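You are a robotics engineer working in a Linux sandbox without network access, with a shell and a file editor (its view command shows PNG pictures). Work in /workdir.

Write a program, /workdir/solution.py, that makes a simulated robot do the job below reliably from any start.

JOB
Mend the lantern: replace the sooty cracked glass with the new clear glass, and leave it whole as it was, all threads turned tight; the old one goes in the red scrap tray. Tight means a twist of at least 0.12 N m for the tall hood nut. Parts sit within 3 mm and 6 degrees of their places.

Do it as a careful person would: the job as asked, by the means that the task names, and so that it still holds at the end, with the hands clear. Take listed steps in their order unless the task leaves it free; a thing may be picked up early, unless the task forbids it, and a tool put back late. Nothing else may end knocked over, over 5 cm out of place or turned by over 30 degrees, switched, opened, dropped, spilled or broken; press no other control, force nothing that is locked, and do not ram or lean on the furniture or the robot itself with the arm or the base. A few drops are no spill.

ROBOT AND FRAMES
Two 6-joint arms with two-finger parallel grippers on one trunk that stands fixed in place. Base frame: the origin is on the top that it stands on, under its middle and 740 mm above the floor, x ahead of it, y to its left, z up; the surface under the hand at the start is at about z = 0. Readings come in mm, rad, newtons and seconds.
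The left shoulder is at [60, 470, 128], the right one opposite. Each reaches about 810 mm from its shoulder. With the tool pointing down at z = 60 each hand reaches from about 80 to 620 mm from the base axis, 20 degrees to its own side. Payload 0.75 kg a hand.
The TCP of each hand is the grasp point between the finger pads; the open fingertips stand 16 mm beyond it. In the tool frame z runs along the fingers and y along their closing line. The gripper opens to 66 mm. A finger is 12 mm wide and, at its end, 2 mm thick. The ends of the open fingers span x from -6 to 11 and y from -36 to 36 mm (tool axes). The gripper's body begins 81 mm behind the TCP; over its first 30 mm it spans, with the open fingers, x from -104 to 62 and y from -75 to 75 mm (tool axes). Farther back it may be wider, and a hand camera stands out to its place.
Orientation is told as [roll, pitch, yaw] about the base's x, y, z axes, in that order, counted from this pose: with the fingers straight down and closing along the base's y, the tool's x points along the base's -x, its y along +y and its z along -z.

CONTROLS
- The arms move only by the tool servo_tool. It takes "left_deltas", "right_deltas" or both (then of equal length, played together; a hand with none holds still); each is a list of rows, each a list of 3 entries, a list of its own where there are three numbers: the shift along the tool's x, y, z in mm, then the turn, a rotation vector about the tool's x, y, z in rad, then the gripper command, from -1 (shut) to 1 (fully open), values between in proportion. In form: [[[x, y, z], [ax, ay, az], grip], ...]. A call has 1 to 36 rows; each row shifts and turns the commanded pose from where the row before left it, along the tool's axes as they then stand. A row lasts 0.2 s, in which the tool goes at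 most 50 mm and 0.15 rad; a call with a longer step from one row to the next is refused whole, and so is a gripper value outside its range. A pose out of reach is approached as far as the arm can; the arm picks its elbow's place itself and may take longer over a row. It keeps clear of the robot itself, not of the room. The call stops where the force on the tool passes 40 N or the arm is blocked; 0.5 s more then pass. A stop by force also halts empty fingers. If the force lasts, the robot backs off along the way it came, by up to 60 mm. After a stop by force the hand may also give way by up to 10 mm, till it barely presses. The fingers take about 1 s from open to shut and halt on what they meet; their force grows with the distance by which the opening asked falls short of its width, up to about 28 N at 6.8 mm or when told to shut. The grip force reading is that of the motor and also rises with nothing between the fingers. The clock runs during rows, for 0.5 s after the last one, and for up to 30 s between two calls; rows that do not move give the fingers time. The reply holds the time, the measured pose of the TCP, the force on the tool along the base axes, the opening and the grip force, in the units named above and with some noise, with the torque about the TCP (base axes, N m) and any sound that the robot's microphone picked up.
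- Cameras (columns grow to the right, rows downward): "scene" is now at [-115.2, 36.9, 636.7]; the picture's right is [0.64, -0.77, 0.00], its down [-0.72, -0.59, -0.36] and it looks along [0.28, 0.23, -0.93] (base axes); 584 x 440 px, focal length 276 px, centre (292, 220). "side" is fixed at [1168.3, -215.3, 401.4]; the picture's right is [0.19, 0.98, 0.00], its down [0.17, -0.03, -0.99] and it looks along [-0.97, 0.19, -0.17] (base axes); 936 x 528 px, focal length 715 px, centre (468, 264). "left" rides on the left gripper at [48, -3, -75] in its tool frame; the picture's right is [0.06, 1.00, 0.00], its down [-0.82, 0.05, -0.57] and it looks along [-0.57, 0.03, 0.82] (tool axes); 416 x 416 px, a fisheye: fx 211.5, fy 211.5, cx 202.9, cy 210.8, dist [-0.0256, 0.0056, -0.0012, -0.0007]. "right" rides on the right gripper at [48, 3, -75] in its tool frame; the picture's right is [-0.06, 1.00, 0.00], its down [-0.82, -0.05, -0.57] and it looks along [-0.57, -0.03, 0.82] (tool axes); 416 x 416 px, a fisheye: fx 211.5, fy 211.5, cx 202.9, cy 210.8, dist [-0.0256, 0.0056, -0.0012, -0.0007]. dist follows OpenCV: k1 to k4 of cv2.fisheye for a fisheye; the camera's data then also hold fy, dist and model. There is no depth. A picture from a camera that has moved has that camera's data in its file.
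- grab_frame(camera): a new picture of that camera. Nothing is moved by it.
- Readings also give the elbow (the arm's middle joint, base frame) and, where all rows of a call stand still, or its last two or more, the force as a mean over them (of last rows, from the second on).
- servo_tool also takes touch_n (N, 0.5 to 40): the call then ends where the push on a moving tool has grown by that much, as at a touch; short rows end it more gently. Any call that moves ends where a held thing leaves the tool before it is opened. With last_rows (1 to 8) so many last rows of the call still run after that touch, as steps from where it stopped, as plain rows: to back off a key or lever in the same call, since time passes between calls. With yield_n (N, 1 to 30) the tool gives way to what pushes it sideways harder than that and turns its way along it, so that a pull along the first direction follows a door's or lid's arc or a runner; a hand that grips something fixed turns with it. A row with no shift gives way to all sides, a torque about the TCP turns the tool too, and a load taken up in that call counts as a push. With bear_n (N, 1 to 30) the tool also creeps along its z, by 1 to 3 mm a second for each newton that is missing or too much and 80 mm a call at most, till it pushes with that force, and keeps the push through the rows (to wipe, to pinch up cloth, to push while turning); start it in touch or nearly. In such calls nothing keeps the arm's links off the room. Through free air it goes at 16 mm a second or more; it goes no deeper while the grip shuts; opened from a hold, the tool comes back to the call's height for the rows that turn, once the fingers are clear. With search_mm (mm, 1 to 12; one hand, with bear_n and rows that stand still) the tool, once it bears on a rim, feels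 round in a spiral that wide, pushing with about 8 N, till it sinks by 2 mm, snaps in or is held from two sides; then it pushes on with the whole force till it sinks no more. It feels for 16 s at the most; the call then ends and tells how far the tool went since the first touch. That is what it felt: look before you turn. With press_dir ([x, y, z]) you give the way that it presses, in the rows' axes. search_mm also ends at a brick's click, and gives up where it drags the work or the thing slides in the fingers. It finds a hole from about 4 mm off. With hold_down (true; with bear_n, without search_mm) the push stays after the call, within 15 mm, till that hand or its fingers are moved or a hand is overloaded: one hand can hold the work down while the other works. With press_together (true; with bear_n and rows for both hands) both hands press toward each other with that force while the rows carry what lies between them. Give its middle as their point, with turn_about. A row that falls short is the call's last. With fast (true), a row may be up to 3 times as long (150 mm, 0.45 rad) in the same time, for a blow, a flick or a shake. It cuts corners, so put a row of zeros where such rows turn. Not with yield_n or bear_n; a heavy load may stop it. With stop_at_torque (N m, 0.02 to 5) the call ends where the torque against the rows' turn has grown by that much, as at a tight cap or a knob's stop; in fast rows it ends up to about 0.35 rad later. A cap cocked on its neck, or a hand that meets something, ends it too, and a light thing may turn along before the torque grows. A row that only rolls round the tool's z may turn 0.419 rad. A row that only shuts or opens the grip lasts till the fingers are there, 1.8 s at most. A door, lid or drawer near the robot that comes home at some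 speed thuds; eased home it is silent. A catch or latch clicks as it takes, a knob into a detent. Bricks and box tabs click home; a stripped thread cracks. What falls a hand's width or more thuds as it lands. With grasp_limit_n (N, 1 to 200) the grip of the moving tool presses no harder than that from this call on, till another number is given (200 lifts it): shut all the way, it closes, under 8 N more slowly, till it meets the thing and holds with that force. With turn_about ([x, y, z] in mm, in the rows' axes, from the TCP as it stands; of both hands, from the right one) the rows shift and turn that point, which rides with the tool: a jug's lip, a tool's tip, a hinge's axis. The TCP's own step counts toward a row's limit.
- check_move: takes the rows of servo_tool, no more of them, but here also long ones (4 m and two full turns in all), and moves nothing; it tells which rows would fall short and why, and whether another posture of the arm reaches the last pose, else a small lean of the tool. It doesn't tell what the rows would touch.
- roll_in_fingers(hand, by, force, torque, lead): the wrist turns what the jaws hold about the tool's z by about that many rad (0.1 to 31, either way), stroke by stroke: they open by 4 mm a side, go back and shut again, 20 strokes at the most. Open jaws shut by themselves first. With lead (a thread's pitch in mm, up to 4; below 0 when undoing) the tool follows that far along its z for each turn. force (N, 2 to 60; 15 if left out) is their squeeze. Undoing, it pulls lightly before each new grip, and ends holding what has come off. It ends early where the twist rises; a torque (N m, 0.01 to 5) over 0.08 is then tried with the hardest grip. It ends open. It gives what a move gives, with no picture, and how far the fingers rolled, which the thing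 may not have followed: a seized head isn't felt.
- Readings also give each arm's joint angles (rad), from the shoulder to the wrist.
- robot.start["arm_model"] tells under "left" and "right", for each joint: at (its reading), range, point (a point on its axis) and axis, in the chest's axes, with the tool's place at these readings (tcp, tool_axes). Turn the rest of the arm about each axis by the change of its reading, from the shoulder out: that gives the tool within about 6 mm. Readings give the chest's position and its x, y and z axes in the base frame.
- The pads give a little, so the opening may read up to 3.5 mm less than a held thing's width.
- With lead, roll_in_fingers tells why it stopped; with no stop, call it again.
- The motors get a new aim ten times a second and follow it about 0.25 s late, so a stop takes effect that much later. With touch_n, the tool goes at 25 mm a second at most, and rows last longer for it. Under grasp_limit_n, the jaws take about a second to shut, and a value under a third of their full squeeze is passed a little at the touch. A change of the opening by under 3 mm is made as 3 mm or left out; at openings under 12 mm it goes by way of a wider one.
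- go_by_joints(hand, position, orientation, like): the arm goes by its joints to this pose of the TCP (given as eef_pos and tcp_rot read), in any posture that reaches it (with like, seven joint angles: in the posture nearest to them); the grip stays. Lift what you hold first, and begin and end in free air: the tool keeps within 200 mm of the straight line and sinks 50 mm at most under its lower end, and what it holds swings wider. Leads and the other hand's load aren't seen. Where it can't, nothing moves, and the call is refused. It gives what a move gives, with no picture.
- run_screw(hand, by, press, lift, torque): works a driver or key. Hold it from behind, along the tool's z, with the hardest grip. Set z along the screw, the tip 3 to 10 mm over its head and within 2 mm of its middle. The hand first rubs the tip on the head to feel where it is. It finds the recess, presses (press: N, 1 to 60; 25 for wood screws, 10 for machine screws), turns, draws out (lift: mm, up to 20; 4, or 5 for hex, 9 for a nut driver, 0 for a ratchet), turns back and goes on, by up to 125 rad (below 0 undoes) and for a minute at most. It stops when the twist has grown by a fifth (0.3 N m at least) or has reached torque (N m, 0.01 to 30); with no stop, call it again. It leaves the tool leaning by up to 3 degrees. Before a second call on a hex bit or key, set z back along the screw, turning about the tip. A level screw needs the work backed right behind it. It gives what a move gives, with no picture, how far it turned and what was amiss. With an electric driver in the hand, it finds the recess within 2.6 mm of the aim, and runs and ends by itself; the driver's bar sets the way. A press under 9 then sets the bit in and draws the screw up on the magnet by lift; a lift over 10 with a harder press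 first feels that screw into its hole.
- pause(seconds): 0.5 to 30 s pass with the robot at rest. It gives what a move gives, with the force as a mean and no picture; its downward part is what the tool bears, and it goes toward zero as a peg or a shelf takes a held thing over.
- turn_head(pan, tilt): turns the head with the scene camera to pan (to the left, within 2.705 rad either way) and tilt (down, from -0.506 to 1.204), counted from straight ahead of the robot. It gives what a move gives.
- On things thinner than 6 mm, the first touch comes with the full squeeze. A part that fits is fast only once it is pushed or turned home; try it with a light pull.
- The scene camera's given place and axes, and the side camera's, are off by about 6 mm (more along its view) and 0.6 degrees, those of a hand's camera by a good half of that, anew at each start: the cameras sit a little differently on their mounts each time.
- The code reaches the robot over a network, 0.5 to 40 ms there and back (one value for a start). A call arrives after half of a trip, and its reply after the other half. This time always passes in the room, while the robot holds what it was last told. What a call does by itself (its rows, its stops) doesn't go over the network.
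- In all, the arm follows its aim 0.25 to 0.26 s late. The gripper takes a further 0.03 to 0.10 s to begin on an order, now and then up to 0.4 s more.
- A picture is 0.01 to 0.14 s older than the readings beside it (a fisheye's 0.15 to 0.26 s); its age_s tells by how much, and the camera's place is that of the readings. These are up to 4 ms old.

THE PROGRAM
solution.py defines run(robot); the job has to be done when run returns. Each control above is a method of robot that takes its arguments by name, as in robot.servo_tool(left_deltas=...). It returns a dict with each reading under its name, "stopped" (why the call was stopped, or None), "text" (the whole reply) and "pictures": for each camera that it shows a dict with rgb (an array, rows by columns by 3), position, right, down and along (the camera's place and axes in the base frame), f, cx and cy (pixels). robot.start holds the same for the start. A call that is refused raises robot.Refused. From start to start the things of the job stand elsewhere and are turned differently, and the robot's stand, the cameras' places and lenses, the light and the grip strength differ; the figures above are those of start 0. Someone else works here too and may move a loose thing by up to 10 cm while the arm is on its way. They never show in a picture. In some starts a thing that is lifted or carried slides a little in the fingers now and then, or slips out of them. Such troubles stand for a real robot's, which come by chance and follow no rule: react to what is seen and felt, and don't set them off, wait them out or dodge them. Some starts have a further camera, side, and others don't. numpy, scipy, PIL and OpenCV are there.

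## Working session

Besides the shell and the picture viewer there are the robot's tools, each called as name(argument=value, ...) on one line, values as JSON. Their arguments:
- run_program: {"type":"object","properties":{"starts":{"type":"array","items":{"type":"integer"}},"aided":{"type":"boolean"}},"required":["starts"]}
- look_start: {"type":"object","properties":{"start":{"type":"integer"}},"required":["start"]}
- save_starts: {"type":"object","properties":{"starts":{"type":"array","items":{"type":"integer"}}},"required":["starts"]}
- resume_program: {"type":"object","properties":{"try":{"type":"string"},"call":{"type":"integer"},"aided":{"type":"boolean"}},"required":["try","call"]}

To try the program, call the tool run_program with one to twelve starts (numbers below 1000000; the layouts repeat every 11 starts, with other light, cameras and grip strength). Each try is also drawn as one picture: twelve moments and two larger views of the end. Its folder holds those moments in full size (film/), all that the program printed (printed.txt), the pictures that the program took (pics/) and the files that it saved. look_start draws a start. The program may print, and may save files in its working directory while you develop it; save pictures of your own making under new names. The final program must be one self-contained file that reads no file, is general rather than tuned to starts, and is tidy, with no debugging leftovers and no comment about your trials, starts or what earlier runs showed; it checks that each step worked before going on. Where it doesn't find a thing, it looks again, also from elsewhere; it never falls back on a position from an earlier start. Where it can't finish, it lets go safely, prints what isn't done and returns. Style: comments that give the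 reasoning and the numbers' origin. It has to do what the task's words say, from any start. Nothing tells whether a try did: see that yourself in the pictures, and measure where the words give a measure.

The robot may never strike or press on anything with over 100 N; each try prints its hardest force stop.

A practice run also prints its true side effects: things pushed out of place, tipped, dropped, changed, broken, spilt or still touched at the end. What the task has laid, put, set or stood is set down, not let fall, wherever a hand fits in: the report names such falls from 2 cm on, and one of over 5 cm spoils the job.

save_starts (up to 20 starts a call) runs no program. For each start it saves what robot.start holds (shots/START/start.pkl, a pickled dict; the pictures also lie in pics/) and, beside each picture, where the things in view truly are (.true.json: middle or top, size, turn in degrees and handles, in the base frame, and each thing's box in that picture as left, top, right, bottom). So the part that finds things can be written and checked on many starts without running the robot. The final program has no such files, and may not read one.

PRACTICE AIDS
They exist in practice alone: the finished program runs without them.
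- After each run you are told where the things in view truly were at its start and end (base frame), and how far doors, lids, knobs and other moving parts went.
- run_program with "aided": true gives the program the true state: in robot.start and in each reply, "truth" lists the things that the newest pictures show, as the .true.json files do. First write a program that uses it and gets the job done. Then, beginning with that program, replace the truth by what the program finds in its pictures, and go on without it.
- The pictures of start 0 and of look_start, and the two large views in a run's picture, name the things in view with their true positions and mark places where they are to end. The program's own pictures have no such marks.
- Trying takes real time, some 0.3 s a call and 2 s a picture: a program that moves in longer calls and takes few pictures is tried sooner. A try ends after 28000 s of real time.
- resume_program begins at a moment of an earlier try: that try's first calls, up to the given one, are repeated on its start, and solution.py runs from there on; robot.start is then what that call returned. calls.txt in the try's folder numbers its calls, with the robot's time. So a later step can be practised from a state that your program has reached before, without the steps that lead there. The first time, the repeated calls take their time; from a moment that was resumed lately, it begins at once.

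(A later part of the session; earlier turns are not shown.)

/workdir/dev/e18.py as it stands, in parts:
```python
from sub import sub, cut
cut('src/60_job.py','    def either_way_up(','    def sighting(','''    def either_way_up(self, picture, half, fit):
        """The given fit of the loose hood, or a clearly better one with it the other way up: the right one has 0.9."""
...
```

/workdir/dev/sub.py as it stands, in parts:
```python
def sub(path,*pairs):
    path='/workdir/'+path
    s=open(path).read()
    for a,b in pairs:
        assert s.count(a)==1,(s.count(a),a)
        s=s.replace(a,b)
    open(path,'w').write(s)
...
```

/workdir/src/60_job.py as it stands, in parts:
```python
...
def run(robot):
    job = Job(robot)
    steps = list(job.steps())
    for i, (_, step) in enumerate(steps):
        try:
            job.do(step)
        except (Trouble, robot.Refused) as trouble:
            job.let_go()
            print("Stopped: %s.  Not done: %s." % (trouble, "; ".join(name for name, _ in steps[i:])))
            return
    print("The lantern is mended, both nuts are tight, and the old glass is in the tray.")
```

```bash
cd /workdir && sed -n 1,60p src/10_geometry.py; cat src/20_vision.py src/35_fingers.py
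```

```text
import collections
import contextlib
import copy
import functools
import itertools

import cv2
import numpy as np
from scipy.ndimage import gaussian_filter1d
from scipy.optimize import least_squares
from scipy.spatial.transform import Rotation

# ----------------------------------------------------------------------------------------------
# Geometry.  Lengths are in mm, angles in rad; a pose is a 4 x 4 matrix.
# ----------------------------------------------------------------------------------------------

UP = np.array([0.0, 0.0, 1.0])
FINGERS_DOWN = np.diag([-1.0, 1.0, -1.0])       # the tool's axes at roll = pitch = yaw = 0


class Trouble(Exception):
    """A step that could not be done; the text says which."""


class Slip(Exception):
    """What the hand held has left its fingers."""


def rot_y(a):
    c, s = np.cos(a), np.sin(a)
    return np.array([[c, 0, s], [0, 1.0, 0], [-s, 0, c]])


def rot_z(a):
    c, s = np.cos(a), np.sin(a)
    return np.array([[c, -s, 0], [s, c, 0], [0, 0, 1.0]])


def rot_exp(vector):
    return cv2.Rodrigues(np.array(vector, float))[0]


def rot_log(R):
    return Rotation.from_matrix(R).as_rotvec()


def pose(p=(0, 0, 0), R=np.eye(3)):
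    T = np.eye(4)
    T[:3, :3], T[:3, 3] = R, p
    return T


def inv(T):
    return pose(-T[:3, :3].T @ T[:3, 3], T[:3, :3].T)


def apply(T, points):
    return np.asarray(points, float) @ T[:3, :3].T + T[:3, 3]


# ----------------------------------------------------------------------------------------------
# Pictures, and the fitting of known shapes to their edges.
# ----------------------------------------------------------------------------------------------

class Picture:
    """A camera's picture with its lens model; self.pose is the camera's pose in the base frame."""

    def __init__(self, data):
        self.rgb = np.asarray(data["rgb"], np.float32)
        u, _, v = np.linalg.svd(np.column_stack([data["right"], data["down"], data["along"]]))
        self.pose = pose(data["position"], u @ v)
        self.f, self.dist = data["f"], data.get("dist")
        self.centre = np.array([data["cx"], data["cy"]]) - 0.5      # pixel middles at whole numbers
        rows, cols = self.rgb.shape[:2]
        self.clear = np.zeros((rows, cols), np.float32)             # 1 where the room is in view
        self.clear[3:-3, 3:-3] = 1
        if self.dist is not None:                                   # the fisheye's image circle
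            self.clear[norm(np.dstack(np.meshgrid(np.arange(cols), np.arange(rows))) - self.centre) > 210] = 0
        self.screens = []       # shapes that hide what is behind them, each with its pose in the camera's frame

    def project(self, P):
        """Pixels of points given in the camera's frame."""
        if self.dist is None:
            return P[..., :2] / np.maximum(P[..., 2:], 1e-3) * self.f + self.centre
        r = np.maximum(norm(P[..., :2]), 1e-9)
        angle = np.arctan2(r, P[..., 2])
        a2, k = np.minimum(angle * angle, 1.7), self.dist
        angle = angle * (1 + a2 * (k[0] + a2 * (k[1] + a2 * (k[2] + a2 * k[3]))))
        return P[..., :2] * (self.f * angle / r)[..., None] + self.centre

    def pixels(self, P):
        """Pixels of points given in the base frame."""
        return self.project(apply(inv(self.pose), P))

    def sample(self, uv, image=None, how=cv2.INTER_LINEAR):
        image = self.rgb if image is None else image
        flat = np.clip(uv, -50, 2000).astype(np.float32).reshape(-1, 2)
        spare = -len(flat) % 512                                    # remap wants a 2-D map of modest size
        grid = np.vstack([flat, np.zeros((spare, 2), np.float32)]).reshape(-1, 512, 2)
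        out = cv2.remap(image, grid, None, how).reshape((-1,) + image.shape[2:])
        return out[:len(flat)].reshape(uv.shape[:-1] + image.shape[2:])

    def sees(self, uv):
        return self.sample(uv, self.clear) > 0.99

    def shows(self, P):
        """Which points (camera frame) are in view, and behind no screen."""
        hidden = [shape.hides(apply(inv(T), P), inv(T)[:3, 3]) for shape, T in self.screens]
        return self.sees(self.project(P)) & ~np.any(hidden, axis=0)

    def cover(self, P, margin=3):
        """Leave out the polygon P (camera frame) from all that is looked at."""
        outline = np.round(np.clip(self.project(P), -2000, 2000)).astype(np.int32)
        cv2.fillPoly(self.clear, [outline], 0)
        cv2.polylines(self.clear, [outline], True, 0, 2 * margin)

    def cover_shape(self, shape, T):
        """Leave out all that a shape hides when it is at T (camera frame)."""
        for x, r, low, high in shape.solids:
            rims = apply(T, [(*(r * heading(a) + [x, 0]), z) for z in (low, high) for a in np.arange(0, 6.28, 0.13)])
            self.cover(rims[cv2.convexHull(self.project(rims).astype(np.float32), returnPoints=False)[:, 0]], 2)

    def tints(self):
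        """Per pixel the logs of red over green, of blue over green, and of green, less the table's.

        The pale green table fills most of any view, so this takes out colour cast and exposure.
        """
        red, green, blue = np.log(cv2.GaussianBlur(self.rgb, (0, 0), 0.7) + 8).transpose(2, 0, 1)
        tints = np.dstack([red - green, blue - green, green])
        pale = (red < green - 0.02) & (red > green - 0.3) & (blue < green - 0.03) & (green > 4.2) & (self.clear > 0)
        return tints - np.median(tints[pale], axis=0) if pale.any() else tints

    def hues(self):
        """The same picture without its light and shade, which leaves just the edges between colours."""
        picture = copy.copy(self)
        picture.rgb = self.rgb - self.rgb[..., 1:2]
        vars(picture).pop("slopes", None)
        return picture

    def slopes(self):
        """The colours' change per pixel to the right and downward, and how much darker a pixel is than those by it."""
        soft = cv2.GaussianBlur(self.rgb, (0, 0), 0.9)
        du, dv = (cv2.Sobel(soft, cv2.CV_32F, *d, scale=1 / 8) for d in ((1, 0), (0, 1)))
        return du, dv, 2 * cv2.Laplacian(soft.mean(2), cv2.CV_32F)

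    def share(self, colour, P):
        """How well points (base frame) match a colour, from 0 to 1, and whether they are in view."""
        uv = self.pixels(P)
        return colour(*np.moveaxis(self.sample(uv, self.tints), -1, 0)), self.sees(uv)

    def edges(self, P, tangent, dark, reach):
        """Search across a curve (camera frame) for the nearest clear edge, or dark line, within reach pixels.

        Gives the edge's pixels, the normals, and the step in colour per pixel (0 for none found).
        """
        uv = self.project(P)
        along = self.project(P + 0.1 * tangent) - uv
        along /= np.maximum(norm(along), 1e-9)[:, None]
        normal = along[:, ::-1] * [1, -1]
        s = np.arange(-reach - 3, reach + 3.01, 0.5)
        across = uv[:, None] + s[:, None] * normal[:, None]
        profile = sum(self.sample(across + k * along[:, None], how=cv2.INTER_CUBIC) for k in (-0.8, 0, 0.8)) / 3
        g = 2 * norm(gaussian_filter1d(profile, 1.2, axis=1, order=1))
        g[dark] = np.maximum(12 * gaussian_filter1d(profile[dark].mean(2), 1.6, axis=1, order=2, truncate=6), 0)
        inner = g[:, 1:-1]
        peak = (inner >= g[:, :-2]) & (inner > g[:, 2:]) & (np.abs(s[1:-1]) <= reach)
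        score = peak * np.sqrt(inner) * np.exp(-0.5 * (s[1:-1] / (0.7 * reach)) ** 2)
        i, row = score.argmax(1) + 1, np.arange(len(P))
        before, top, after = g[row, i - 1], g[row, i], g[row, i + 1]
        found = (score.max(1) > 0) & (top > 4)                      # the grain stays under 4 levels a pixel
        offset = found * (s[i] + 0.25 * (before - after) / np.minimum(before - 2 * top + after, -1e-6))
        return uv + offset[:, None] * normal, normal, found * top


Curve = collections.namedtuple("Curve", "points tangents dark centred")


class Shape:
    """The edges of a thing in its own frame, and the cylinders along its z that can hide them."""

    def __init__(self, *parts):
        self.curves, self.inner, self.walls, self.solids, self.boxes = [], [], [], [], []
        for part in parts:
            self.curves += part.curves
            self.walls += part.walls
            self.solids += part.solids

    def ring(self, r, z, x=0.0, arc=(0, 2 * np.pi), dark=False, bore=0.0, most=150):
        """An edge, or a thin dark line.  With a bore it lies inside a tube, and shows through its open top."""
        n = int(np.clip(r * 3, 14, most) * (arc[1] - arc[0]) / (2 * np.pi)) + 1
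        a = arc[0] + (np.arange(n) + 0.5) * (arc[1] - arc[0]) / n
        curve = Curve(np.column_stack([x + r * np.cos(a), r * np.sin(a), np.full(n, float(z))]),
                      np.column_stack([-np.sin(a), np.cos(a), 0 * a]), np.full(n, dark), x == 0)
        if bore:
            self.inner.append((curve, bore))
        else:
            self.curves.append(curve)
        return self

    def edge(self, a, b, n):
        along = np.subtract(b, a) / norm(np.subtract(b, a))
        self.curves.append(Curve(np.linspace(a, b, n), np.tile(along, (n, 1)), np.zeros(n, bool), False))
        return self

    def box(self, length, width, height, flare=0.0):
        """A plain box under the origin, narrower by flare at its foot.  Only its outline against the table counts."""
        self.boxes.append((np.array([length, width]) / 2, height, flare))
        return self

    def solid(self, r, low, high, x=0.0):
        self.solids.append((x, r, low, high))
        return self

    def post(self, r, low, high, x=0.0):
        """A solid whose side shows an outline, which depends on where it is seen from."""
        self.walls.append((x, r, low, high))
        return self.solid(r, low, high, x)

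    def at(self, x, z):
        """A copy that stands elsewhere in the plane y = 0."""
        other = Shape()
        other.curves = [c._replace(points=c.points + [x, 0, z], centred=c.centred and x == 0) for c in self.curves]
        other.walls, other.solids = ([(u + x, r, low + z, high + z) for u, r, low, high in cylinders]
                                     for cylinders in (self.walls, self.solids))
        return other

    def blank(self):
        """Just what it hides, with no edges."""
        part = Shape()
        part.solids = self.solids
        return part

    def rings(self):
        """Just the rings round the axis, which look alike however it is turned."""
        part = self.blank()
        part.curves = [c for c in self.curves if c.centred]
        return part

    def hides(self, P, eye):
        sight = eye - P
        rise = np.where(np.abs(sight[:, 2]) < 1e-9, 1e-9, sight[:, 2])
        hidden = np.zeros(len(P), bool)
        for x, r, low, high in self.solids:                     # each taken 0.15 small, so as not to hide its own rim
            a, b = (low + 0.15 - P[:, 2]) / rise, (high - 0.15 - P[:, 2]) / rise
            first, last = np.maximum(np.minimum(a, b), 0), np.minimum(np.maximum(a, b), 1)
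            off = P[:, :2] - [x, 0]
            t = np.clip(-(off * sight[:, :2]).sum(1) / np.maximum(norm(sight[:, :2]) ** 2, 1e-9), first, last)
            hidden |= (last > first) & (norm(off + t[:, None] * sight[:, :2]) < r - 0.15)
        return hidden

    def in_sight(self, T):
        """What a camera sees of the edges with the shape at T in its frame, as one Curve with flags for each point."""
        eye, outline = inv(T)[:3, 3], Shape(self)
        for x, r, low, high in self.walls:
            to_eye = eye[:2] - [x, 0]
            if norm(to_eye) > max(1.3 * r, 0.15 * abs(eye[2] - high)):      # seen end on, a side has no outline
                for side in (-1, 1):
                    px, py = [x, 0] + r * heading(bearing(to_eye) + side * np.arccos(r / norm(to_eye)))
                    outline.edge((px, py, low + 1), (px, py, high - 1), int((high - low) / 4) + 2)
        for (half, height, flare), axis, side in itertools.product(self.boxes, (0, 1), (-1, 1)):
            foot = (side * eye[axis] - half[axis]) * height > flare * eye[2]        # that wall's outside is in view
            ends = np.full((2, 3), -height * foot)
            ends[:, axis] = side * (half[axis] - flare * foot)
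            ends[:, 1 - axis] = (half[1 - axis] - 14) * np.array([-1, 1])           # short of its rounded corners
            outline.edge(*ends, 40)
        keep = [~self.hides(np.concatenate([c.points for c in outline.curves]), eye)]
        for curve, bore in self.inner:
            P = curve.points
            at_top = P[:, :2] + (eye[:2] - P[:, :2]) * P[:, 2:] / np.minimum(P[:, 2:] - eye[2], -1e-9)
            outline.curves.append(curve)
            keep.append((eye[2] > 0) & (norm(at_top) < bore - 1.5))
        columns = zip(*[c._replace(centred=np.full(len(c.points), c.centred)) for c in outline.curves])
        return Curve(*[np.concatenate(column)[np.concatenate(keep)] for column in columns])


def disc(radius, step):
    g = np.arange(-np.ceil(radius / step), np.ceil(radius / step) + 1) * step
    points = np.dstack(np.meshgrid(g, g)).reshape(-1, 2)
    return points[norm(points) <= radius + step / 2]


def offsets(sideways=0.0, step=1.0, heights=(0.0,), turns=(0.0,), tilts=0.0):
    """Poses to try round a guess: a disc of shifts, at each of some heights, turns and tilts."""
    spins = [rot_exp([*tilt, 0]) @ rot_z(turn) for tilt in disc(tilts, 0.03) for turn in turns]
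    shifts = np.array([(x, y, z) for x, y in disc(sideways, step) for z in heights])
    trials = np.tile(np.eye(4), (len(spins), len(shifts), 1, 1))
    trials[..., :3, :3], trials[..., :3, 3] = np.array(spins)[:, None], shifts
    return trials.reshape(-1, 4, 4)


def search(picture, shape, guess, trials, count=3):
    """Of the poses guess @ trial (camera frame), the few distinct ones whose outline meets most edges, with scores."""
    curve = shape.in_sight(guess)
    if len(curve.points) < 6 or not len(trials):
        return [(0.0, guess)]
    P, tangent, dark, _ = (column[::max(1, len(column) // 70)] for column in curve)
    poses = guess @ trials

    def pixels(points):
        return picture.project(points @ poses[:, :3, :3].transpose(0, 2, 1) + poses[:, None, :3, 3])

    uv = pixels(P)
    along = pixels(P + 0.1 * tangent) - uv
    along /= np.maximum(norm(along), 1e-9)[..., None]
    du, dv, hollow = (picture.sample(uv, image) for image in picture.slopes)
    across = norm(du * along[..., 1:] - dv * along[..., :1]) - norm(du * along[..., :1] + dv * along[..., 1:])
    across = np.where(dark, hollow, across)
    seen = picture.sees(uv)
    # Capped, so that a whole faint outline beats a few glaring edges.
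    score = (seen * across / (np.abs(across) + 4)).sum(1) / np.maximum(seen.sum(1), 0.6 * uv.shape[1])
    best = []
    while len(best) < count and score.max() > -2:
        best.append((score.max(), poses[score.argmax()]))
        score[norm(uv - uv[score.argmax()]).mean(1) < 3] = -2
    return best


class Fit:
    """A shape's pose in the camera's frame, found by pulling its outline onto the picture's edges.

    spread tells how far the first guess may be off: shift along and turn about the shape's own axes.  Afterwards
      support   is the share of the visible outline that lies on an edge, and contrast the same with faint edges
                counting less; keyed is the support of just those edges that tell how the shape is turned;
      seen      is the number of points in the picture, and shown their share of all that face the camera;
      info      is the inverse covariance that the picture alone gives to the pose.
    """
    EDGE_NOISE = 0.25       # px, scatter of single edge points about a true outline

    def __init__(self, picture, shape, guess, spread, reaches=(5, 3, 2, 1.5)):
        self.pose, prior = guess, np.diag(1 / np.square(spread))
        self.info = np.zeros((6, 6))
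        for reach in reaches:
            curve = shape.in_sight(self.pose)
            keep = picture.shows(apply(self.pose, curve.points)) if len(curve.points) else curve.dark
            P, tangent, dark, centred = (column[keep] for column in curve)
            self.seen, self.shown = len(P), len(P) / max(len(keep), 1)
            if self.seen < 6:
                self.support = self.contrast = self.keyed = 0.0
                return
            uv, normal, step = picture.edges(apply(self.pose, P), tangent @ self.pose[:3, :3].T, dark, reach)

            def misses(T):
                return ((picture.project(apply(T, P)) - uv) * normal).sum(1)

            noise = max(self.EDGE_NOISE, reach / 6)
            for scale in noise * np.array([4, 2, 1.4, 1, 1]):       # from lenient to strict with outliers
                miss = misses(self.pose)
                J = np.column_stack([(misses(self.pose @ nudge(d)) - miss) / 1e-4 for d in np.eye(6) * 1e-4])
                weight = np.minimum(step / 16, 1) ** 2 / (1 + (miss / scale) ** 2) / noise ** 2
                self.info = J.T @ (J * weight[:, None])
                pull = J.T @ (weight * miss) + prior @ twist(inv(guess) @ self.pose)
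                self.pose = self.pose @ nudge(-np.linalg.solve(self.info + prior, pull))
        met = (step > 0) & (np.abs(misses(self.pose)) < 0.6)
        self.support, self.contrast = met.mean(), np.mean(met * np.minimum(step / 30, 1))
        self.keyed = met[~centred].sum() / max((~centred).sum(), 12)

    @property
    def merit(self):
        """For choosing among fits: the few keyed edges count extra, and a handful of points lie on edges by chance."""
        return (self.support + self.keyed / 2) * min(self.seen / 30, 1)


def locate(picture, shape, guess, spread, trials, reaches=(4, 2.5, 1.5)):
    """The best fit from several offsets (base axes) to a guess (base frame); fit.place is in the base frame too."""
    picture = picture.hues if shape.boxes else picture
    axes = pose(R=guess[:3, :3])
    starts = search(picture, shape, inv(picture.pose) @ guess, inv(axes) @ trials @ axes)
    fit = best_of(Fit(picture, shape, T, spread, reaches) for _, T in starts)
    fit.place = picture.pose @ fit.pose
    return fit


def best_of(fits):
    return max(fits, key=lambda fit: fit.merit)


class Pattern:
    """Points of an upright thing that show a colour, and points round it that do not."""

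    def __init__(self, colour, inside, outside):
        self.colour, self.points = colour, np.vstack([inside, outside])
        self.weights = np.r_[np.full(len(inside), 1 / len(inside)), np.full(len(outside), -1 / len(outside))]

    def find(self, pictures, middle, half, step, turns=(0.0,), heights=(0.0,)):
        """Its best place within half of middle (x, y, z): the score, up to 1, and the pose."""
        rim, n = int(norm(self.points[:, :2]).max() / step) + 2, 2 * int(half / step) + 1
        g = (np.arange(n + 2 * rim) - rim - n // 2) * step
        xy = np.dstack(np.meshgrid(middle[0] + g, middle[1] + g, indexing="ij"))
        places = xy[rim:-rim, rim:-rim]
        allowed = norm(places - middle[:2]) <= half
        best = (-1.0, pose(middle))
        for z in middle[2] + np.array(heights):
            plans = {}
            for level in np.unique(self.points[:, 2]):
                views = [p.share(self.colour, np.dstack([xy, np.full(xy.shape[:2], z + level)])) for p in pictures]
                plans[level] = sum(seen * (match - 0.5) for match, seen in views) / np.maximum(
                    sum(seen for _, seen in views), 1)
            for turn in turns:
                cells = np.round((self.points @ rot_z(turn).T)[:, :2] / step).astype(int) + rim
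                score = allowed * sum(w * plans[level][i:i + n, j:j + n]
                                      for (i, j), level, w in zip(cells, self.points[:, 2], self.weights))
                if score.max() > best[0]:
                    best = score.max(), upright(places.reshape(-1, 2)[score.argmax()], z, turn)
        return best

# One finger in the tool frame, with y counted outward from its pad, as the hand camera shows it: three sharp
# edges (their ends, and how many points to fit), and an outline that covers all of it.
FINGER_EDGES = (((6.32, 0.0, 15.46), (1.16, 0.0, 15.3), 6), ((8.99, 3.2, 12.34), (16.43, 19.63, -24.95), 24),
                ((-2.34, 0.24, 12.18), (-21.8, 5.69, -40.51), 30))
FINGER_OUTLINE = np.array([(-1.2, 0, 15.4), (8.4, 0, 15.6), (8.4, 1.9, 15.4), (18, 23, -33), (22, 60, -33),
                           (22, 110, -70), (-20, 60, -75), (-26, 4, -75), (-26, 6.8, -52)])


def finger_edges(width):
    """Both fingers at this opening."""
    shape = Shape()
    for s in (-1, 1):
        for a, b, n in FINGER_EDGES:
            shape.edge(*[(x, s * (y + width / 2), z) for x, y, z in (a, b)], n)
    return shape
```

```bash
cd /workdir/dev && python3 - <<'EOF'
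from sub import sub
sub('src/60_job.py',("        except (Trouble, robot.Refused) as trouble:\n","        except (Trouble, robot.Refused, ValueError) as trouble:     # the last is numpy's word for no solution\n"))
EOF
cd .. && dev/build.sh && awk 'length>120' solution.py; wc -l solution.py; grep -n -i "note(\|status(\|truth\|pickle\|open(\|#D\|start [0-9]\|trial run\|earlier" solution.py | head; python3 - <<'EOF'
import ast,re,collections
src=open('/workdir/solution.py').read();t=ast.parse(src)
names=[n.name for n in ast.walk(t) if isinstance(n,(ast.FunctionDef,ast.ClassDef))]
names+=[x.id for n in t.body if isinstance(n,ast.Assign) for tg in n.targets for x in ast.walk(tg) if isinstance(x,ast.Name)]
print('unused:',[n for n in set(names) if len(re.findall(r'\b'+n+r'\b',src))<2])
for f in ast.walk(t):
    if isinstance(f,ast.FunctionDef):
        st={x.id for x in ast.walk(f) if isinstance(x,ast.Name) and isinstance(x.ctx,ast.Store)}|{a.arg for a in f.args.args}
        ld={x.id for x in ast.walk(f) if isinstance(x,ast.Name) and isinstance(x.ctx,ast.Load)}
        u=st-ld-{'_','self'}
        if u: print(f.name,u)
print('triple blanks',len(re.findall(r'\n\n\n\n',src)))
EOF
cp solution.py dev/final_035.py
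```

```text
2313 solution.py
unused: []
enamel_green {'light', 'blue'}
brass_yellow {'light'}
triple blanks 0
```

run_program(starts=[100,101,102,103,104,105,106,107,108,109,110,111])

```text
start 100: the program ran to its end; ended at 1216 s after 1041 calls; force stops 0; side effects: none; picture: runs/035_start100/film.png
truly, at the start (base frame, mm): lantern tank middle [166.0, 2.0, 75.0], turned 146.0 degrees; new clear glass middle [67.0, 299.0, 43.0], turned -156.0 degrees; green hood middle [165.0, 1.0, 154.0], turned 146.0 degrees; tall hood nut middle [208.0, -28.0, 157.0], turned 146.0 degrees; tall hood nut middle [122.0, 30.0, 157.0], turned 146.0 degrees; sooty cracked glass middle [165.0, 1.0, 101.0], turned 146.0 degrees; scrap top [29.0, -267.0, 4.0], turned 56.0 degrees; red scrap tray middle [29.0, -267.0, 13.0], turned 56.0 degrees; spare glass board middle [120.0, 285.0, 4.0], turned 107.0 degrees
truly, at the end (base frame, mm): lantern tank middle [177.0, 12.0, 75.0], turned 146.0 degrees; new clear glass middle [176.0, 10.0, 101.0], turned -102.0 degrees; green hood middle [176.0, 11.0, 153.0], turned 146.0 degrees; tall hood nut middle [220.0, -18.0, 157.0], turned -143.0 degrees; tall hood nut middle [133.0, 40.0, 157.0], turned 121.0 degrees; sooty cracked glass middle [29.0, -268.0, 39.0], turned 101.0 degrees; scrap top [29.0, -267.0, 4.0], turned 56.0 degrees; spare glass board middle [120.0, 285.0, 4.0], turned 107.0 degrees
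The lantern is mended, both nuts are tight, and the old glass is in the tray.

start 101: the program ran to its end; ended at 1484 s after 1274 calls; force stops 0; side effects: none; picture: runs/035_start101/film.png
truly, at the start (base frame, mm): lantern tank middle [26.0, 162.0, 75.0], turned 124.0 degrees; new clear glass middle [-261.0, 214.0, 40.0], turned 48.0 degrees; green hood middle [25.0, 162.0, 154.0], turned 124.0 degrees; tall hood nut middle [54.0, 119.0, 157.0], turned 124.0 degrees; tall hood nut middle [-4.0, 205.0, 157.0], turned 124.0 degrees; sooty cracked glass middle [25.0, 162.0, 101.0], turned 124.0 degrees; scrap top [236.0, -201.0, 4.0], turned 117.0 degrees; red scrap tray middle [236.0, -201.0, 13.0], turned 117.0 degrees
truly, at the end (base frame, mm): lantern tank middle [50.0, 158.0, 75.0], turned 108.0 degrees; new clear glass middle [48.0, 157.0, 101.0], turned 136.0 degrees; green hood middle [49.0, 157.0, 153.0], turned 108.0 degrees; tall hood nut middle [65.0, 108.0, 157.0], turned 143.0 degrees; tall hood nut middle [32.0, 207.0, 157.0], turned 107.0 degrees; sooty cracked glass middle [237.0, -202.0, 39.0], turned 88.0 degrees; scrap top [236.0, -201.0, 4.0], turned 117.0 degrees; red scrap tray middle [236.0, -201.0, 13.0], turned 117.0 degrees
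The lantern is mended, both nuts are tight, and the old glass is in the tray.

start 102: the program ran to its end; ended at 1371 s after 1173 calls; force stops 0; side effects: none; picture: runs/035_start102/film.png
truly, at the start (base frame, mm): lantern tank middle [68.0, 150.0, 75.0], turned 117.0 degrees; new clear glass middle [-241.0, 177.0, 43.0], turned 59.0 degrees; green hood middle [66.0, 149.0, 154.0], turned 117.0 degrees; tall hood nut middle [90.0, 103.0, 157.0], turned 117.0 degrees; tall hood nut middle [42.0, 195.0, 157.0], turned 117.0 degrees; sooty cracked glass middle [66.0, 149.0, 101.0], turned 117.0 degrees; scrap top [239.0, -240.0, 4.0], turned 116.0 degrees; red scrap tray middle [239.0, -240.0, 13.0], turned 116.0 degrees
truly, at the end (base frame, mm): lantern tank middle [67.0, 149.0, 75.0], turned 115.0 degrees; new clear glass middle [65.0, 148.0, 101.0], turned 129.0 degrees; green hood middle [65.0, 149.0, 153.0], turned 114.0 degrees; tall hood nut middle [87.0, 101.0, 157.0], turned 111.0 degrees; tall hood nut middle [44.0, 195.0, 157.0], turned 75.0 degrees; sooty cracked glass middle [240.0, -240.0, 39.0], turned 83.0 degrees; scrap top [239.0, -240.0, 4.0], turned 116.0 degrees; red scrap tray middle [239.0, -240.0, 13.0], turned 116.0 degrees
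The lantern is mended, both nuts are tight, and the old glass is in the tray.

start 103: the program ran to its end; ended at 1366 s after 1138 calls; force stops 0; side effects: none; picture: runs/035_start103/film.png
truly, at the start (base frame, mm): lantern tank middle [176.0, -112.0, 75.0], turned 148.0 degrees; new clear glass middle [-102.0, 187.0, 43.0], turned 166.0 degrees; green hood middle [175.0, -113.0, 154.0], turned 148.0 degrees; tall hood nut middle [219.0, -140.0, 157.0], turned 148.0 degrees; tall hood nut middle [131.0, -86.0, 157.0], turned 148.0 degrees; sooty cracked glass middle [175.0, -113.0, 101.0], turned 148.0 degrees; scrap top [294.0, -244.0, 4.0], turned 130.0 degrees; red scrap tray middle [294.0, -244.0, 13.0], turned 130.0 degrees
truly, at the end (base frame, mm): lantern tank middle [177.0, -117.0, 75.0], turned 144.0 degrees; new clear glass middle [176.0, -119.0, 101.0], turned -80.0 degrees; chimney collar middle [176.0, -119.0, 145.0], turned 144.0 degrees; green hood middle [175.0, -118.0, 153.0], turned 144.0 degrees; tall hood nut middle [218.0, -149.0, 157.0], turned 145.0 degrees; tall hood nut middle [134.0, -88.0, 157.0], turned 155.0 degrees; sooty cracked glass middle [294.0, -240.0, 39.0], turned 55.0 degrees; scrap top [294.0, -244.0, 4.0], turned 130.0 degrees; red scrap tray middle [294.0, -244.0, 13.0], turned 130.0 degrees
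The lantern is mended, both nuts are tight, and the old glass is in the tray.

start 104: the program ran to its end; ended at 1186 s after 1047 calls; force stops 0; side effects: none; picture: runs/035_start104/film.png
truly, at the start (base frame, mm): lantern tank middle [206.0, -32.0, 75.0], turned 33.0 degrees; new clear glass middle [89.0, 200.0, 43.0], turned 124.0 degrees; green hood middle [205.0, -30.0, 154.0], turned 33.0 degrees; tall hood nut middle [162.0, -59.0, 157.0], turned 33.0 degrees; tall hood nut middle [249.0, -2.0, 157.0], turned 33.0 degrees; sooty cracked glass middle [205.0, -30.0, 101.0], turned 33.0 degrees; scrap top [66.0, -264.0, 4.0], turned 63.0 degrees; red scrap tray middle [66.0, -264.0, 13.0], turned 63.0 degrees
truly, at the end (base frame, mm): lantern tank middle [219.0, -33.0, 75.0], turned 33.0 degrees; new clear glass middle [218.0, -33.0, 101.0], turned 57.0 degrees; chimney collar middle [219.0, -32.0, 145.0], turned 33.0 degrees; green hood middle [217.0, -31.0, 153.0], turned 33.0 degrees; tall hood nut middle [174.0, -60.0, 157.0], turned 93.0 degrees; tall hood nut middle [261.0, -3.0, 157.0], turned 78.0 degrees; sooty cracked glass middle [67.0, -264.0, 39.0], turned 78.0 degrees; scrap top [66.0, -264.0, 4.0], turned 63.0 degrees; red scrap tray middle [66.0, -264.0, 13.0], turned 63.0 degrees
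The lantern is mended, both nuts are tight, and the old glass is in the tray.

start 105: the program ran to its end; ended at 1514 s after 1302 calls; force stops 0; side effects: none; picture: runs/035_start105/film.png
truly, at the start (base frame, mm): lantern tank middle [55.0, -135.0, 75.0], turned -87.0 degrees; new clear glass middle [58.0, -331.0, 43.0], turned 44.0 degrees; green hood middle [56.0, -135.0, 154.0], turned -87.0 degrees; tall hood nut middle [53.0, -83.0, 157.0], turned -87.0 degrees; tall hood nut middle [59.0, -187.0, 157.0], turned -87.0 degrees; sooty cracked glass middle [56.0, -135.0, 101.0], turned -87.0 degrees; scrap top [90.0, 280.0, 4.0], turned -65.0 degrees; red scrap tray middle [90.0, 280.0, 13.0], turned -65.0 degrees; spare glass board middle [57.0, -289.0, 4.0], turned -95.0 degrees
truly, at the end (base frame, mm): lantern tank middle [51.0, -129.0, 75.0], turned -89.0 degrees; new clear glass middle [53.0, -128.0, 101.0], turned 45.0 degrees; green hood middle [52.0, -129.0, 153.0], turned -90.0 degrees; tall hood nut middle [52.0, -77.0, 157.0], turned -13.0 degrees; tall hood nut middle [53.0, -181.0, 157.0], turned -84.0 degrees; sooty cracked glass middle [90.0, 283.0, 39.0], turned -80.0 degrees; scrap top [90.0, 280.0, 4.0], turned -65.0 degrees; red scrap tray middle [90.0, 280.0, 13.0], turned -65.0 degrees; spare glass board middle [57.0, -289.0, 4.0], turned -95.0 degrees
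The lantern is mended, both nuts are tight, and the old glass is in the tray.

start 106: the program ran to its end; ended at 1256 s after 1120 calls; force stops 0; side effects: none; picture: runs/035_start106/film.png
truly, at the start (base frame, mm): lantern tank middle [4.0, 176.0, 75.0], turned 118.0 degrees; new clear glass middle [-217.0, 329.0, 41.0], turned 81.0 degrees; green hood middle [2.0, 175.0, 154.0], turned 118.0 degrees; tall hood nut middle [26.0, 129.0, 157.0], turned 118.0 degrees; tall hood nut middle [-22.0, 221.0, 157.0], turned 118.0 degrees; sooty cracked glass middle [2.0, 175.0, 101.0], turned 118.0 degrees; scrap top [128.0, -66.0, 4.0], turned 146.0 degrees
truly, at the end (base frame, mm): lantern tank middle [12.0, 176.0, 75.0], turned 106.0 degrees; green hood middle [11.0, 176.0, 153.0], turned 106.0 degrees; tall hood nut middle [25.0, 126.0, 157.0], turned 135.0 degrees; tall hood nut middle [-4.0, 226.0, 157.0], turned -172.0 degrees; sooty cracked glass middle [128.0, -65.0, 39.0], turned 101.0 degrees; scrap top [128.0, -66.0, 4.0], turned 146.0 degrees
The lantern is mended, both nuts are tight, and the old glass is in the tray.

start 107: the program ran to its end; ended at 1416 s after 1234 calls; force stops 0; side effects: none; picture: runs/035_start107/film.png
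truly, at the start (base frame, mm): lantern tank middle [101.0, 112.0, 75.0], turned 106.0 degrees; new clear glass middle [-298.0, 242.0, 43.0], turned 38.0 degrees; green hood middle [100.0, 111.0, 154.0], turned 106.0 degrees; tall hood nut middle [114.0, 61.0, 157.0], turned 106.0 degrees; tall hood nut middle [85.0, 161.0, 157.0], turned 106.0 degrees; sooty cracked glass middle [100.0, 111.0, 101.0], turned 106.0 degrees; scrap top [164.0, -173.0, 4.0], turned 148.0 degrees
truly, at the end (base frame, mm): lantern tank middle [108.0, 107.0, 75.0], turned 94.0 degrees; new clear glass middle [107.0, 106.0, 101.0], turned 101.0 degrees; green hood middle [107.0, 107.0, 153.0], turned 94.0 degrees; tall hood nut middle [110.0, 55.0, 157.0], turned 107.0 degrees; tall hood nut middle [103.0, 159.0, 157.0], turned 125.0 degrees; sooty cracked glass middle [162.0, -173.0, 39.0], turned 75.0 degrees; scrap top [164.0, -173.0, 4.0], turned 148.0 degrees
truly, parts that move: brown carton front top flap turns from 90 (shut) to 0 (open) degrees: 0 at the start, 0 to 0 on the way, 0 at the end; brown carton back top flap turns from 90 (shut) to 0 (open) degrees: 0 at the start, 0 to 0 on the way, 0 at the end
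The lantern is mended, both nuts are tight, and the old glass is in the tray.

start 108: the program ran to its end; ended at 1189 s after 1036 calls; force stops 0; side effects: none; picture: runs/035_start108/film.png
truly, at the start (base frame, mm): lantern tank middle [167.0, 51.0, 75.0], turned 129.0 degrees; new clear glass middle [-167.0, 258.0, 43.0], turned 169.0 degrees; green hood middle [166.0, 50.0, 154.0], turned 129.0 degrees; tall hood nut middle [199.0, 10.0, 157.0], turned 129.0 degrees; tall hood nut middle [134.0, 91.0, 157.0], turned 129.0 degrees; sooty cracked glass middle [166.0, 50.0, 101.0], turned 129.0 degrees; scrap top [150.0, -157.0, 4.0], turned 132.0 degrees; red scrap tray middle [150.0, -157.0, 13.0], turned 132.0 degrees
truly, at the end (base frame, mm): lantern tank middle [173.0, 51.0, 75.0], turned 124.0 degrees; new clear glass middle [171.0, 49.0, 101.0], turned -109.0 degrees; green hood middle [172.0, 49.0, 153.0], turned 124.0 degrees; tall hood nut middle [200.0, 7.0, 157.0], turned 142.0 degrees; tall hood nut middle [142.0, 93.0, 157.0], turned 93.0 degrees; sooty cracked glass middle [154.0, -158.0, 39.0], turned 103.0 degrees; scrap top [150.0, -157.0, 4.0], turned 132.0 degrees
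The lantern is mended, both nuts are tight, and the old glass is in the tray.

start 109: the program ran to its end; ended at 1195 s after 992 calls; force stops 0; side effects: none; picture: runs/035_start109/film.png
truly, at the start (base frame, mm): lantern tank middle [157.0, -32.0, 75.0], turned 147.0 degrees; new clear glass middle [-98.0, 200.0, 39.0], turned 152.0 degrees; green hood middle [156.0, -33.0, 154.0], turned 147.0 degrees; tall hood nut middle [200.0, -62.0, 157.0], turned 147.0 degrees; tall hood nut middle [112.0, -5.0, 157.0], turned 147.0 degrees; sooty cracked glass middle [156.0, -33.0, 101.0], turned 147.0 degrees; scrap top [224.0, -230.0, 4.0], turned 145.0 degrees; red scrap tray middle [224.0, -230.0, 13.0], turned 145.0 degrees
truly, at the end (base frame, mm): lantern tank middle [158.0, -36.0, 75.0], turned 148.0 degrees; new clear glass middle [157.0, -37.0, 101.0], turned -137.0 degrees; chimney collar middle [157.0, -37.0, 145.0], turned 148.0 degrees; green hood middle [157.0, -37.0, 153.0], turned 148.0 degrees; tall hood nut middle [201.0, -65.0, 157.0], turned 175.0 degrees; tall hood nut middle [113.0, -9.0, 157.0], turned 151.0 degrees; sooty cracked glass middle [225.0, -227.0, 39.0], turned 55.0 degrees; scrap top [224.0, -229.0, 4.0], turned 145.0 degrees; red scrap tray middle [224.0, -229.0, 13.0], turned 145.0 degrees
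The lantern is mended, both nuts are tight, and the old glass is in the tray.

start 110: the program ran to its end; ended at 1195 s after 1041 calls; force stops 0; side effects: none; picture: runs/035_start110/film.png
truly, at the start (base frame, mm): lantern tank middle [-1.0, 193.0, 75.0], turned -151.0 degrees; new clear glass middle [-242.0, 236.0, 43.0], turned 133.0 degrees; green hood middle [-1.0, 192.0, 154.0], turned -151.0 degrees; tall hood nut middle [45.0, 217.0, 157.0], turned -151.0 degrees; tall hood nut middle [-46.0, 167.0, 157.0], turned -151.0 degrees; sooty cracked glass middle [-1.0, 192.0, 101.0], turned -151.0 degrees; scrap top [121.0, -120.0, 4.0], turned 143.0 degrees
truly, at the end (base frame, mm): lantern tank middle [-8.0, 197.0, 75.0], turned -152.0 degrees; new clear glass middle [-7.0, 194.0, 101.0], turned 123.0 degrees; green hood middle [-8.0, 195.0, 153.0], turned -152.0 degrees; tall hood nut middle [39.0, 220.0, 157.0], turned -122.0 degrees; tall hood nut middle [-53.0, 171.0, 157.0], turned -177.0 degrees; sooty cracked glass middle [124.0, -119.0, 39.0], turned -82.0 degrees; scrap top [121.0, -120.0, 4.0], turned 143.0 degrees
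The lantern is mended, both nuts are tight, and the old glass is in the tray.

start 111: the program ran to its end; ended at 1170 s after 998 calls; force stops 0; side effects: none; picture: runs/035_start111/film.png
truly, at the start (base frame, mm): lantern tank middle [166.0, 2.0, 75.0], turned 146.0 degrees; new clear glass middle [67.0, 299.0, 43.0], turned -156.0 degrees; green hood middle [165.0, 1.0, 154.0], turned 146.0 degrees; tall hood nut middle [208.0, -28.0, 157.0], turned 146.0 degrees; tall hood nut middle [122.0, 30.0, 157.0], turned 146.0 degrees; sooty cracked glass middle [165.0, 1.0, 101.0], turned 146.0 degrees; scrap top [29.0, -267.0, 4.0], turned 56.0 degrees; spare glass board middle [120.0, 285.0, 4.0], turned 107.0 degrees; red scrap tray middle [29.0, -267.0, 13.0], turned 56.0 degrees
truly, at the end (base frame, mm): lantern tank middle [177.0, 17.0, 75.0], turned 135.0 degrees; new clear glass middle [176.0, 16.0, 101.0], turned -114.0 degrees; green hood middle [177.0, 16.0, 153.0], turned 135.0 degrees; tall hood nut middle [213.0, -21.0, 157.0], turned 155.0 degrees; tall hood nut middle [139.0, 53.0, 157.0], turned 115.0 degrees; sooty cracked glass middle [28.0, -269.0, 39.0], turned 106.0 degrees; scrap top [29.0, -267.0, 4.0], turned 56.0 degrees; spare glass board middle [120.0, 285.0, 4.0], turned 107.0 degrees
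The lantern is mended, both nuts are tight, and the old glass is in the tray.
```

```bash
cd /workdir && cmp solution.py dev/final_035.py && echo same; ls runs/035_start106 runs/035_start106/film; ls runs/035_start106/pics | tail -8; head -5 runs/035_start106/calls.txt | cut -c1-260; tail -12 runs/035_start106/calls.txt | cut -c1-260; for s in $(seq 100 111); do echo "$s: $(grep -c -i 'left the\|leaves\|slip\|thud' runs/035_start$s/calls.txt)"; done
```

```text
same
runs/035_start106:
calls.txt
film
film.png
pics
printed.txt
solution.py

runs/035_start106/film:
00_0s.png
01_45s.png
02_81s.png
03_130s.png
04_209s.png
05_292s.png
06_449s.png
07_599s.png
08_740s.png
09_911s.png
10_1063s.png
11_1256s.png
986_left.json
986_left.png
989_left.json
989_left.png
993_left.json
993_left.png
997_left.json
997_left.png
1 2.4 s servo_tool
2 4.0 s turn_head
3 5.0 s pause
4 5.0 s grab_frame
5 6.9 s turn_head
1109 1238.3 s servo_tool
1110 1239.3 s pause
1111 1240.3 s pause
1112 1241.1 s servo_tool
1113 1242.1 s pause
1114 1243.1 s pause
1115 1243.8 s servo_tool
1116 1244.9 s pause
1117 1245.9 s pause
1118 1246.8 s servo_tool
1119 1248.8 s servo_tool
1120 1256.3 s servo_tool
100: 0
101: 0
102: 0
103: 0
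104: 0
105: 0
106: 0
107: 0
108: 0
109: 0
110: 0
111: 0
```

View /workdir/runs/035_start106/film.png

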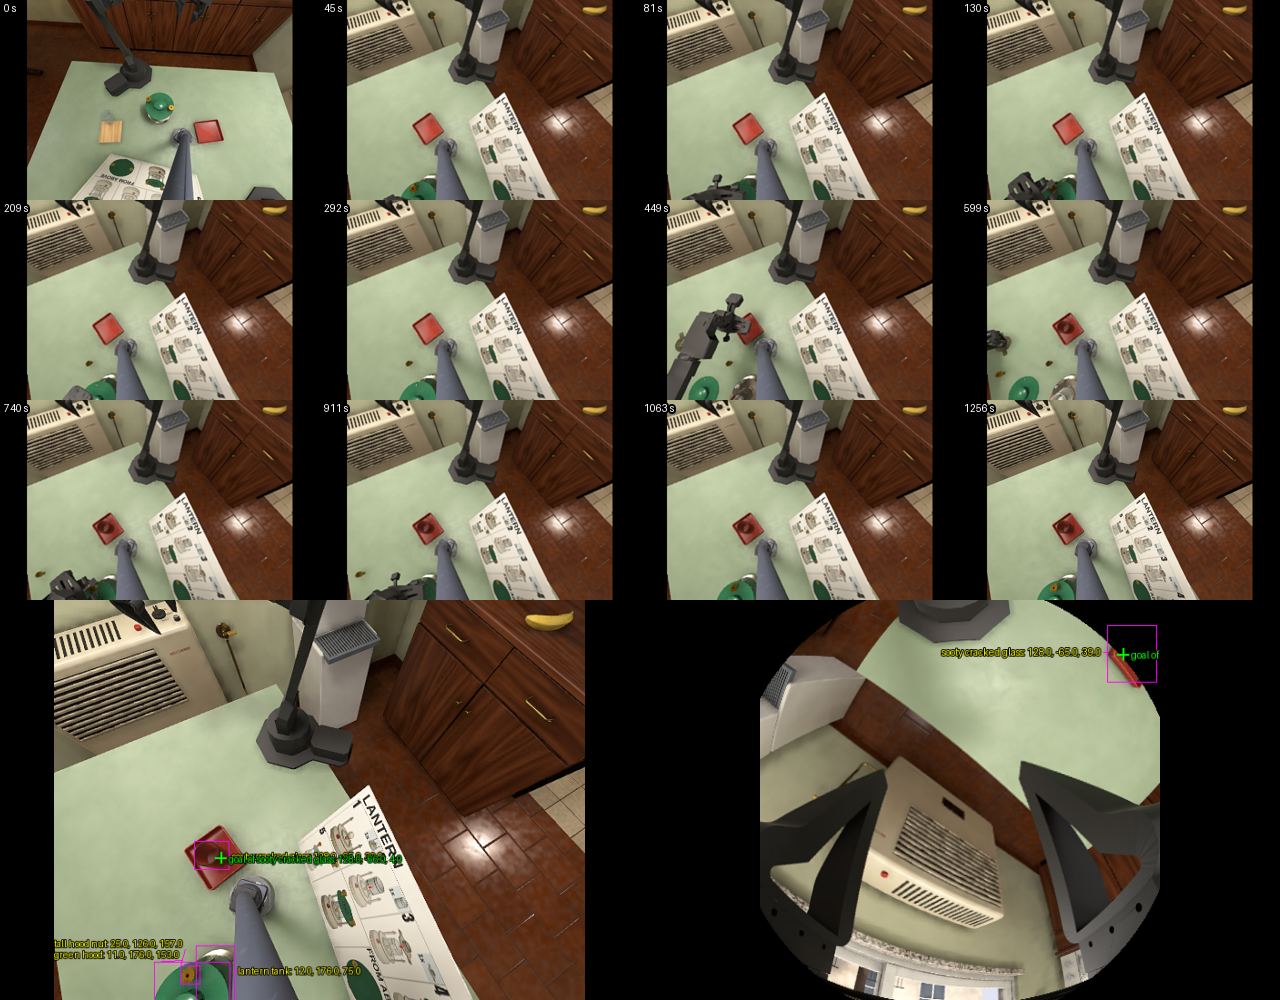

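```bash
cd /workdir && cat > dev/sheet.py <<'EOF'
import sys,glob,re,numpy as np
from PIL import Image,ImageDraw
def pics(d): return sorted([f for f in glob.glob(d+'/pics/*.png') if 'scene' not in f and 'side' not in f],key=lambda f:int(re.findall(r'(\d+)_',f.split('/')[-1])[0]))
def sheet(d,out,lo=0,hi=10**6,w=132,cols=14):
    fs=[f for f in pics(d) if lo<=int(f.split('/')[-1].split('_')[0])<=hi]
    im=Image.new('RGB',(cols*w,-(-len(fs)//cols)*w))
    for i,f in enumerate(fs):
        t=Image.open(f).convert('RGB').crop((50,30,360,340)).resize((w,w),Image.LANCZOS)
        ImageDraw.Draw(t).text((2,1),f.split('/')[-1][:-4].replace('left','L').replace('right','R'),fill=(255,0,0));im.paste(t,(i%cols*w,i//cols*w))
    im.save(out)
if __name__=='__main__':
    a=sys.argv; sheet('runs/'+a[1].replace('_','_start'),a[2],*map(int,a[3:]))
EOF
python3 - <<'EOF'
for s in range(100,112):
    c=[l.split() for l in open(f'/workdir/runs/035_start{s}/calls.txt')]
    c=[(int(x[0]),float(x[1]),x[3]) for x in c]
    hits=[c[i][0] for i in range(1,len(c)-1) if c[i][2]=='pause' and c[i-1][2]=='servo_tool' and c[i+1][2]=='servo_tool' and c[i][1]-c[i-1][1]>1.35]
    print(s,len(c),'pictures',sum(x[2]=='grab_frame' for x in c),'long pause after a stop at',hits)
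EOF
python3 dev/sheet.py 035_106 dev/m.png; python3 dev/sheet.py 035_101 dev/m1.png
```

```text
100 1041 pictures 139 long pause after a stop at []
101 1274 pictures 166 long pause after a stop at []
102 1173 pictures 165 long pause after a stop at []
103 1138 pictures 153 long pause after a stop at []
104 1047 pictures 139 long pause after a stop at []
105 1302 pictures 177 long pause after a stop at []
106 1120 pictures 154 long pause after a stop at []
107 1234 pictures 167 long pause after a stop at []
108 1036 pictures 143 long pause after a stop at []
109 992 pictures 138 long pause after a stop at []
110 1041 pictures 134 long pause after a stop at []
111 998 pictures 139 long pause after a stop at []
```

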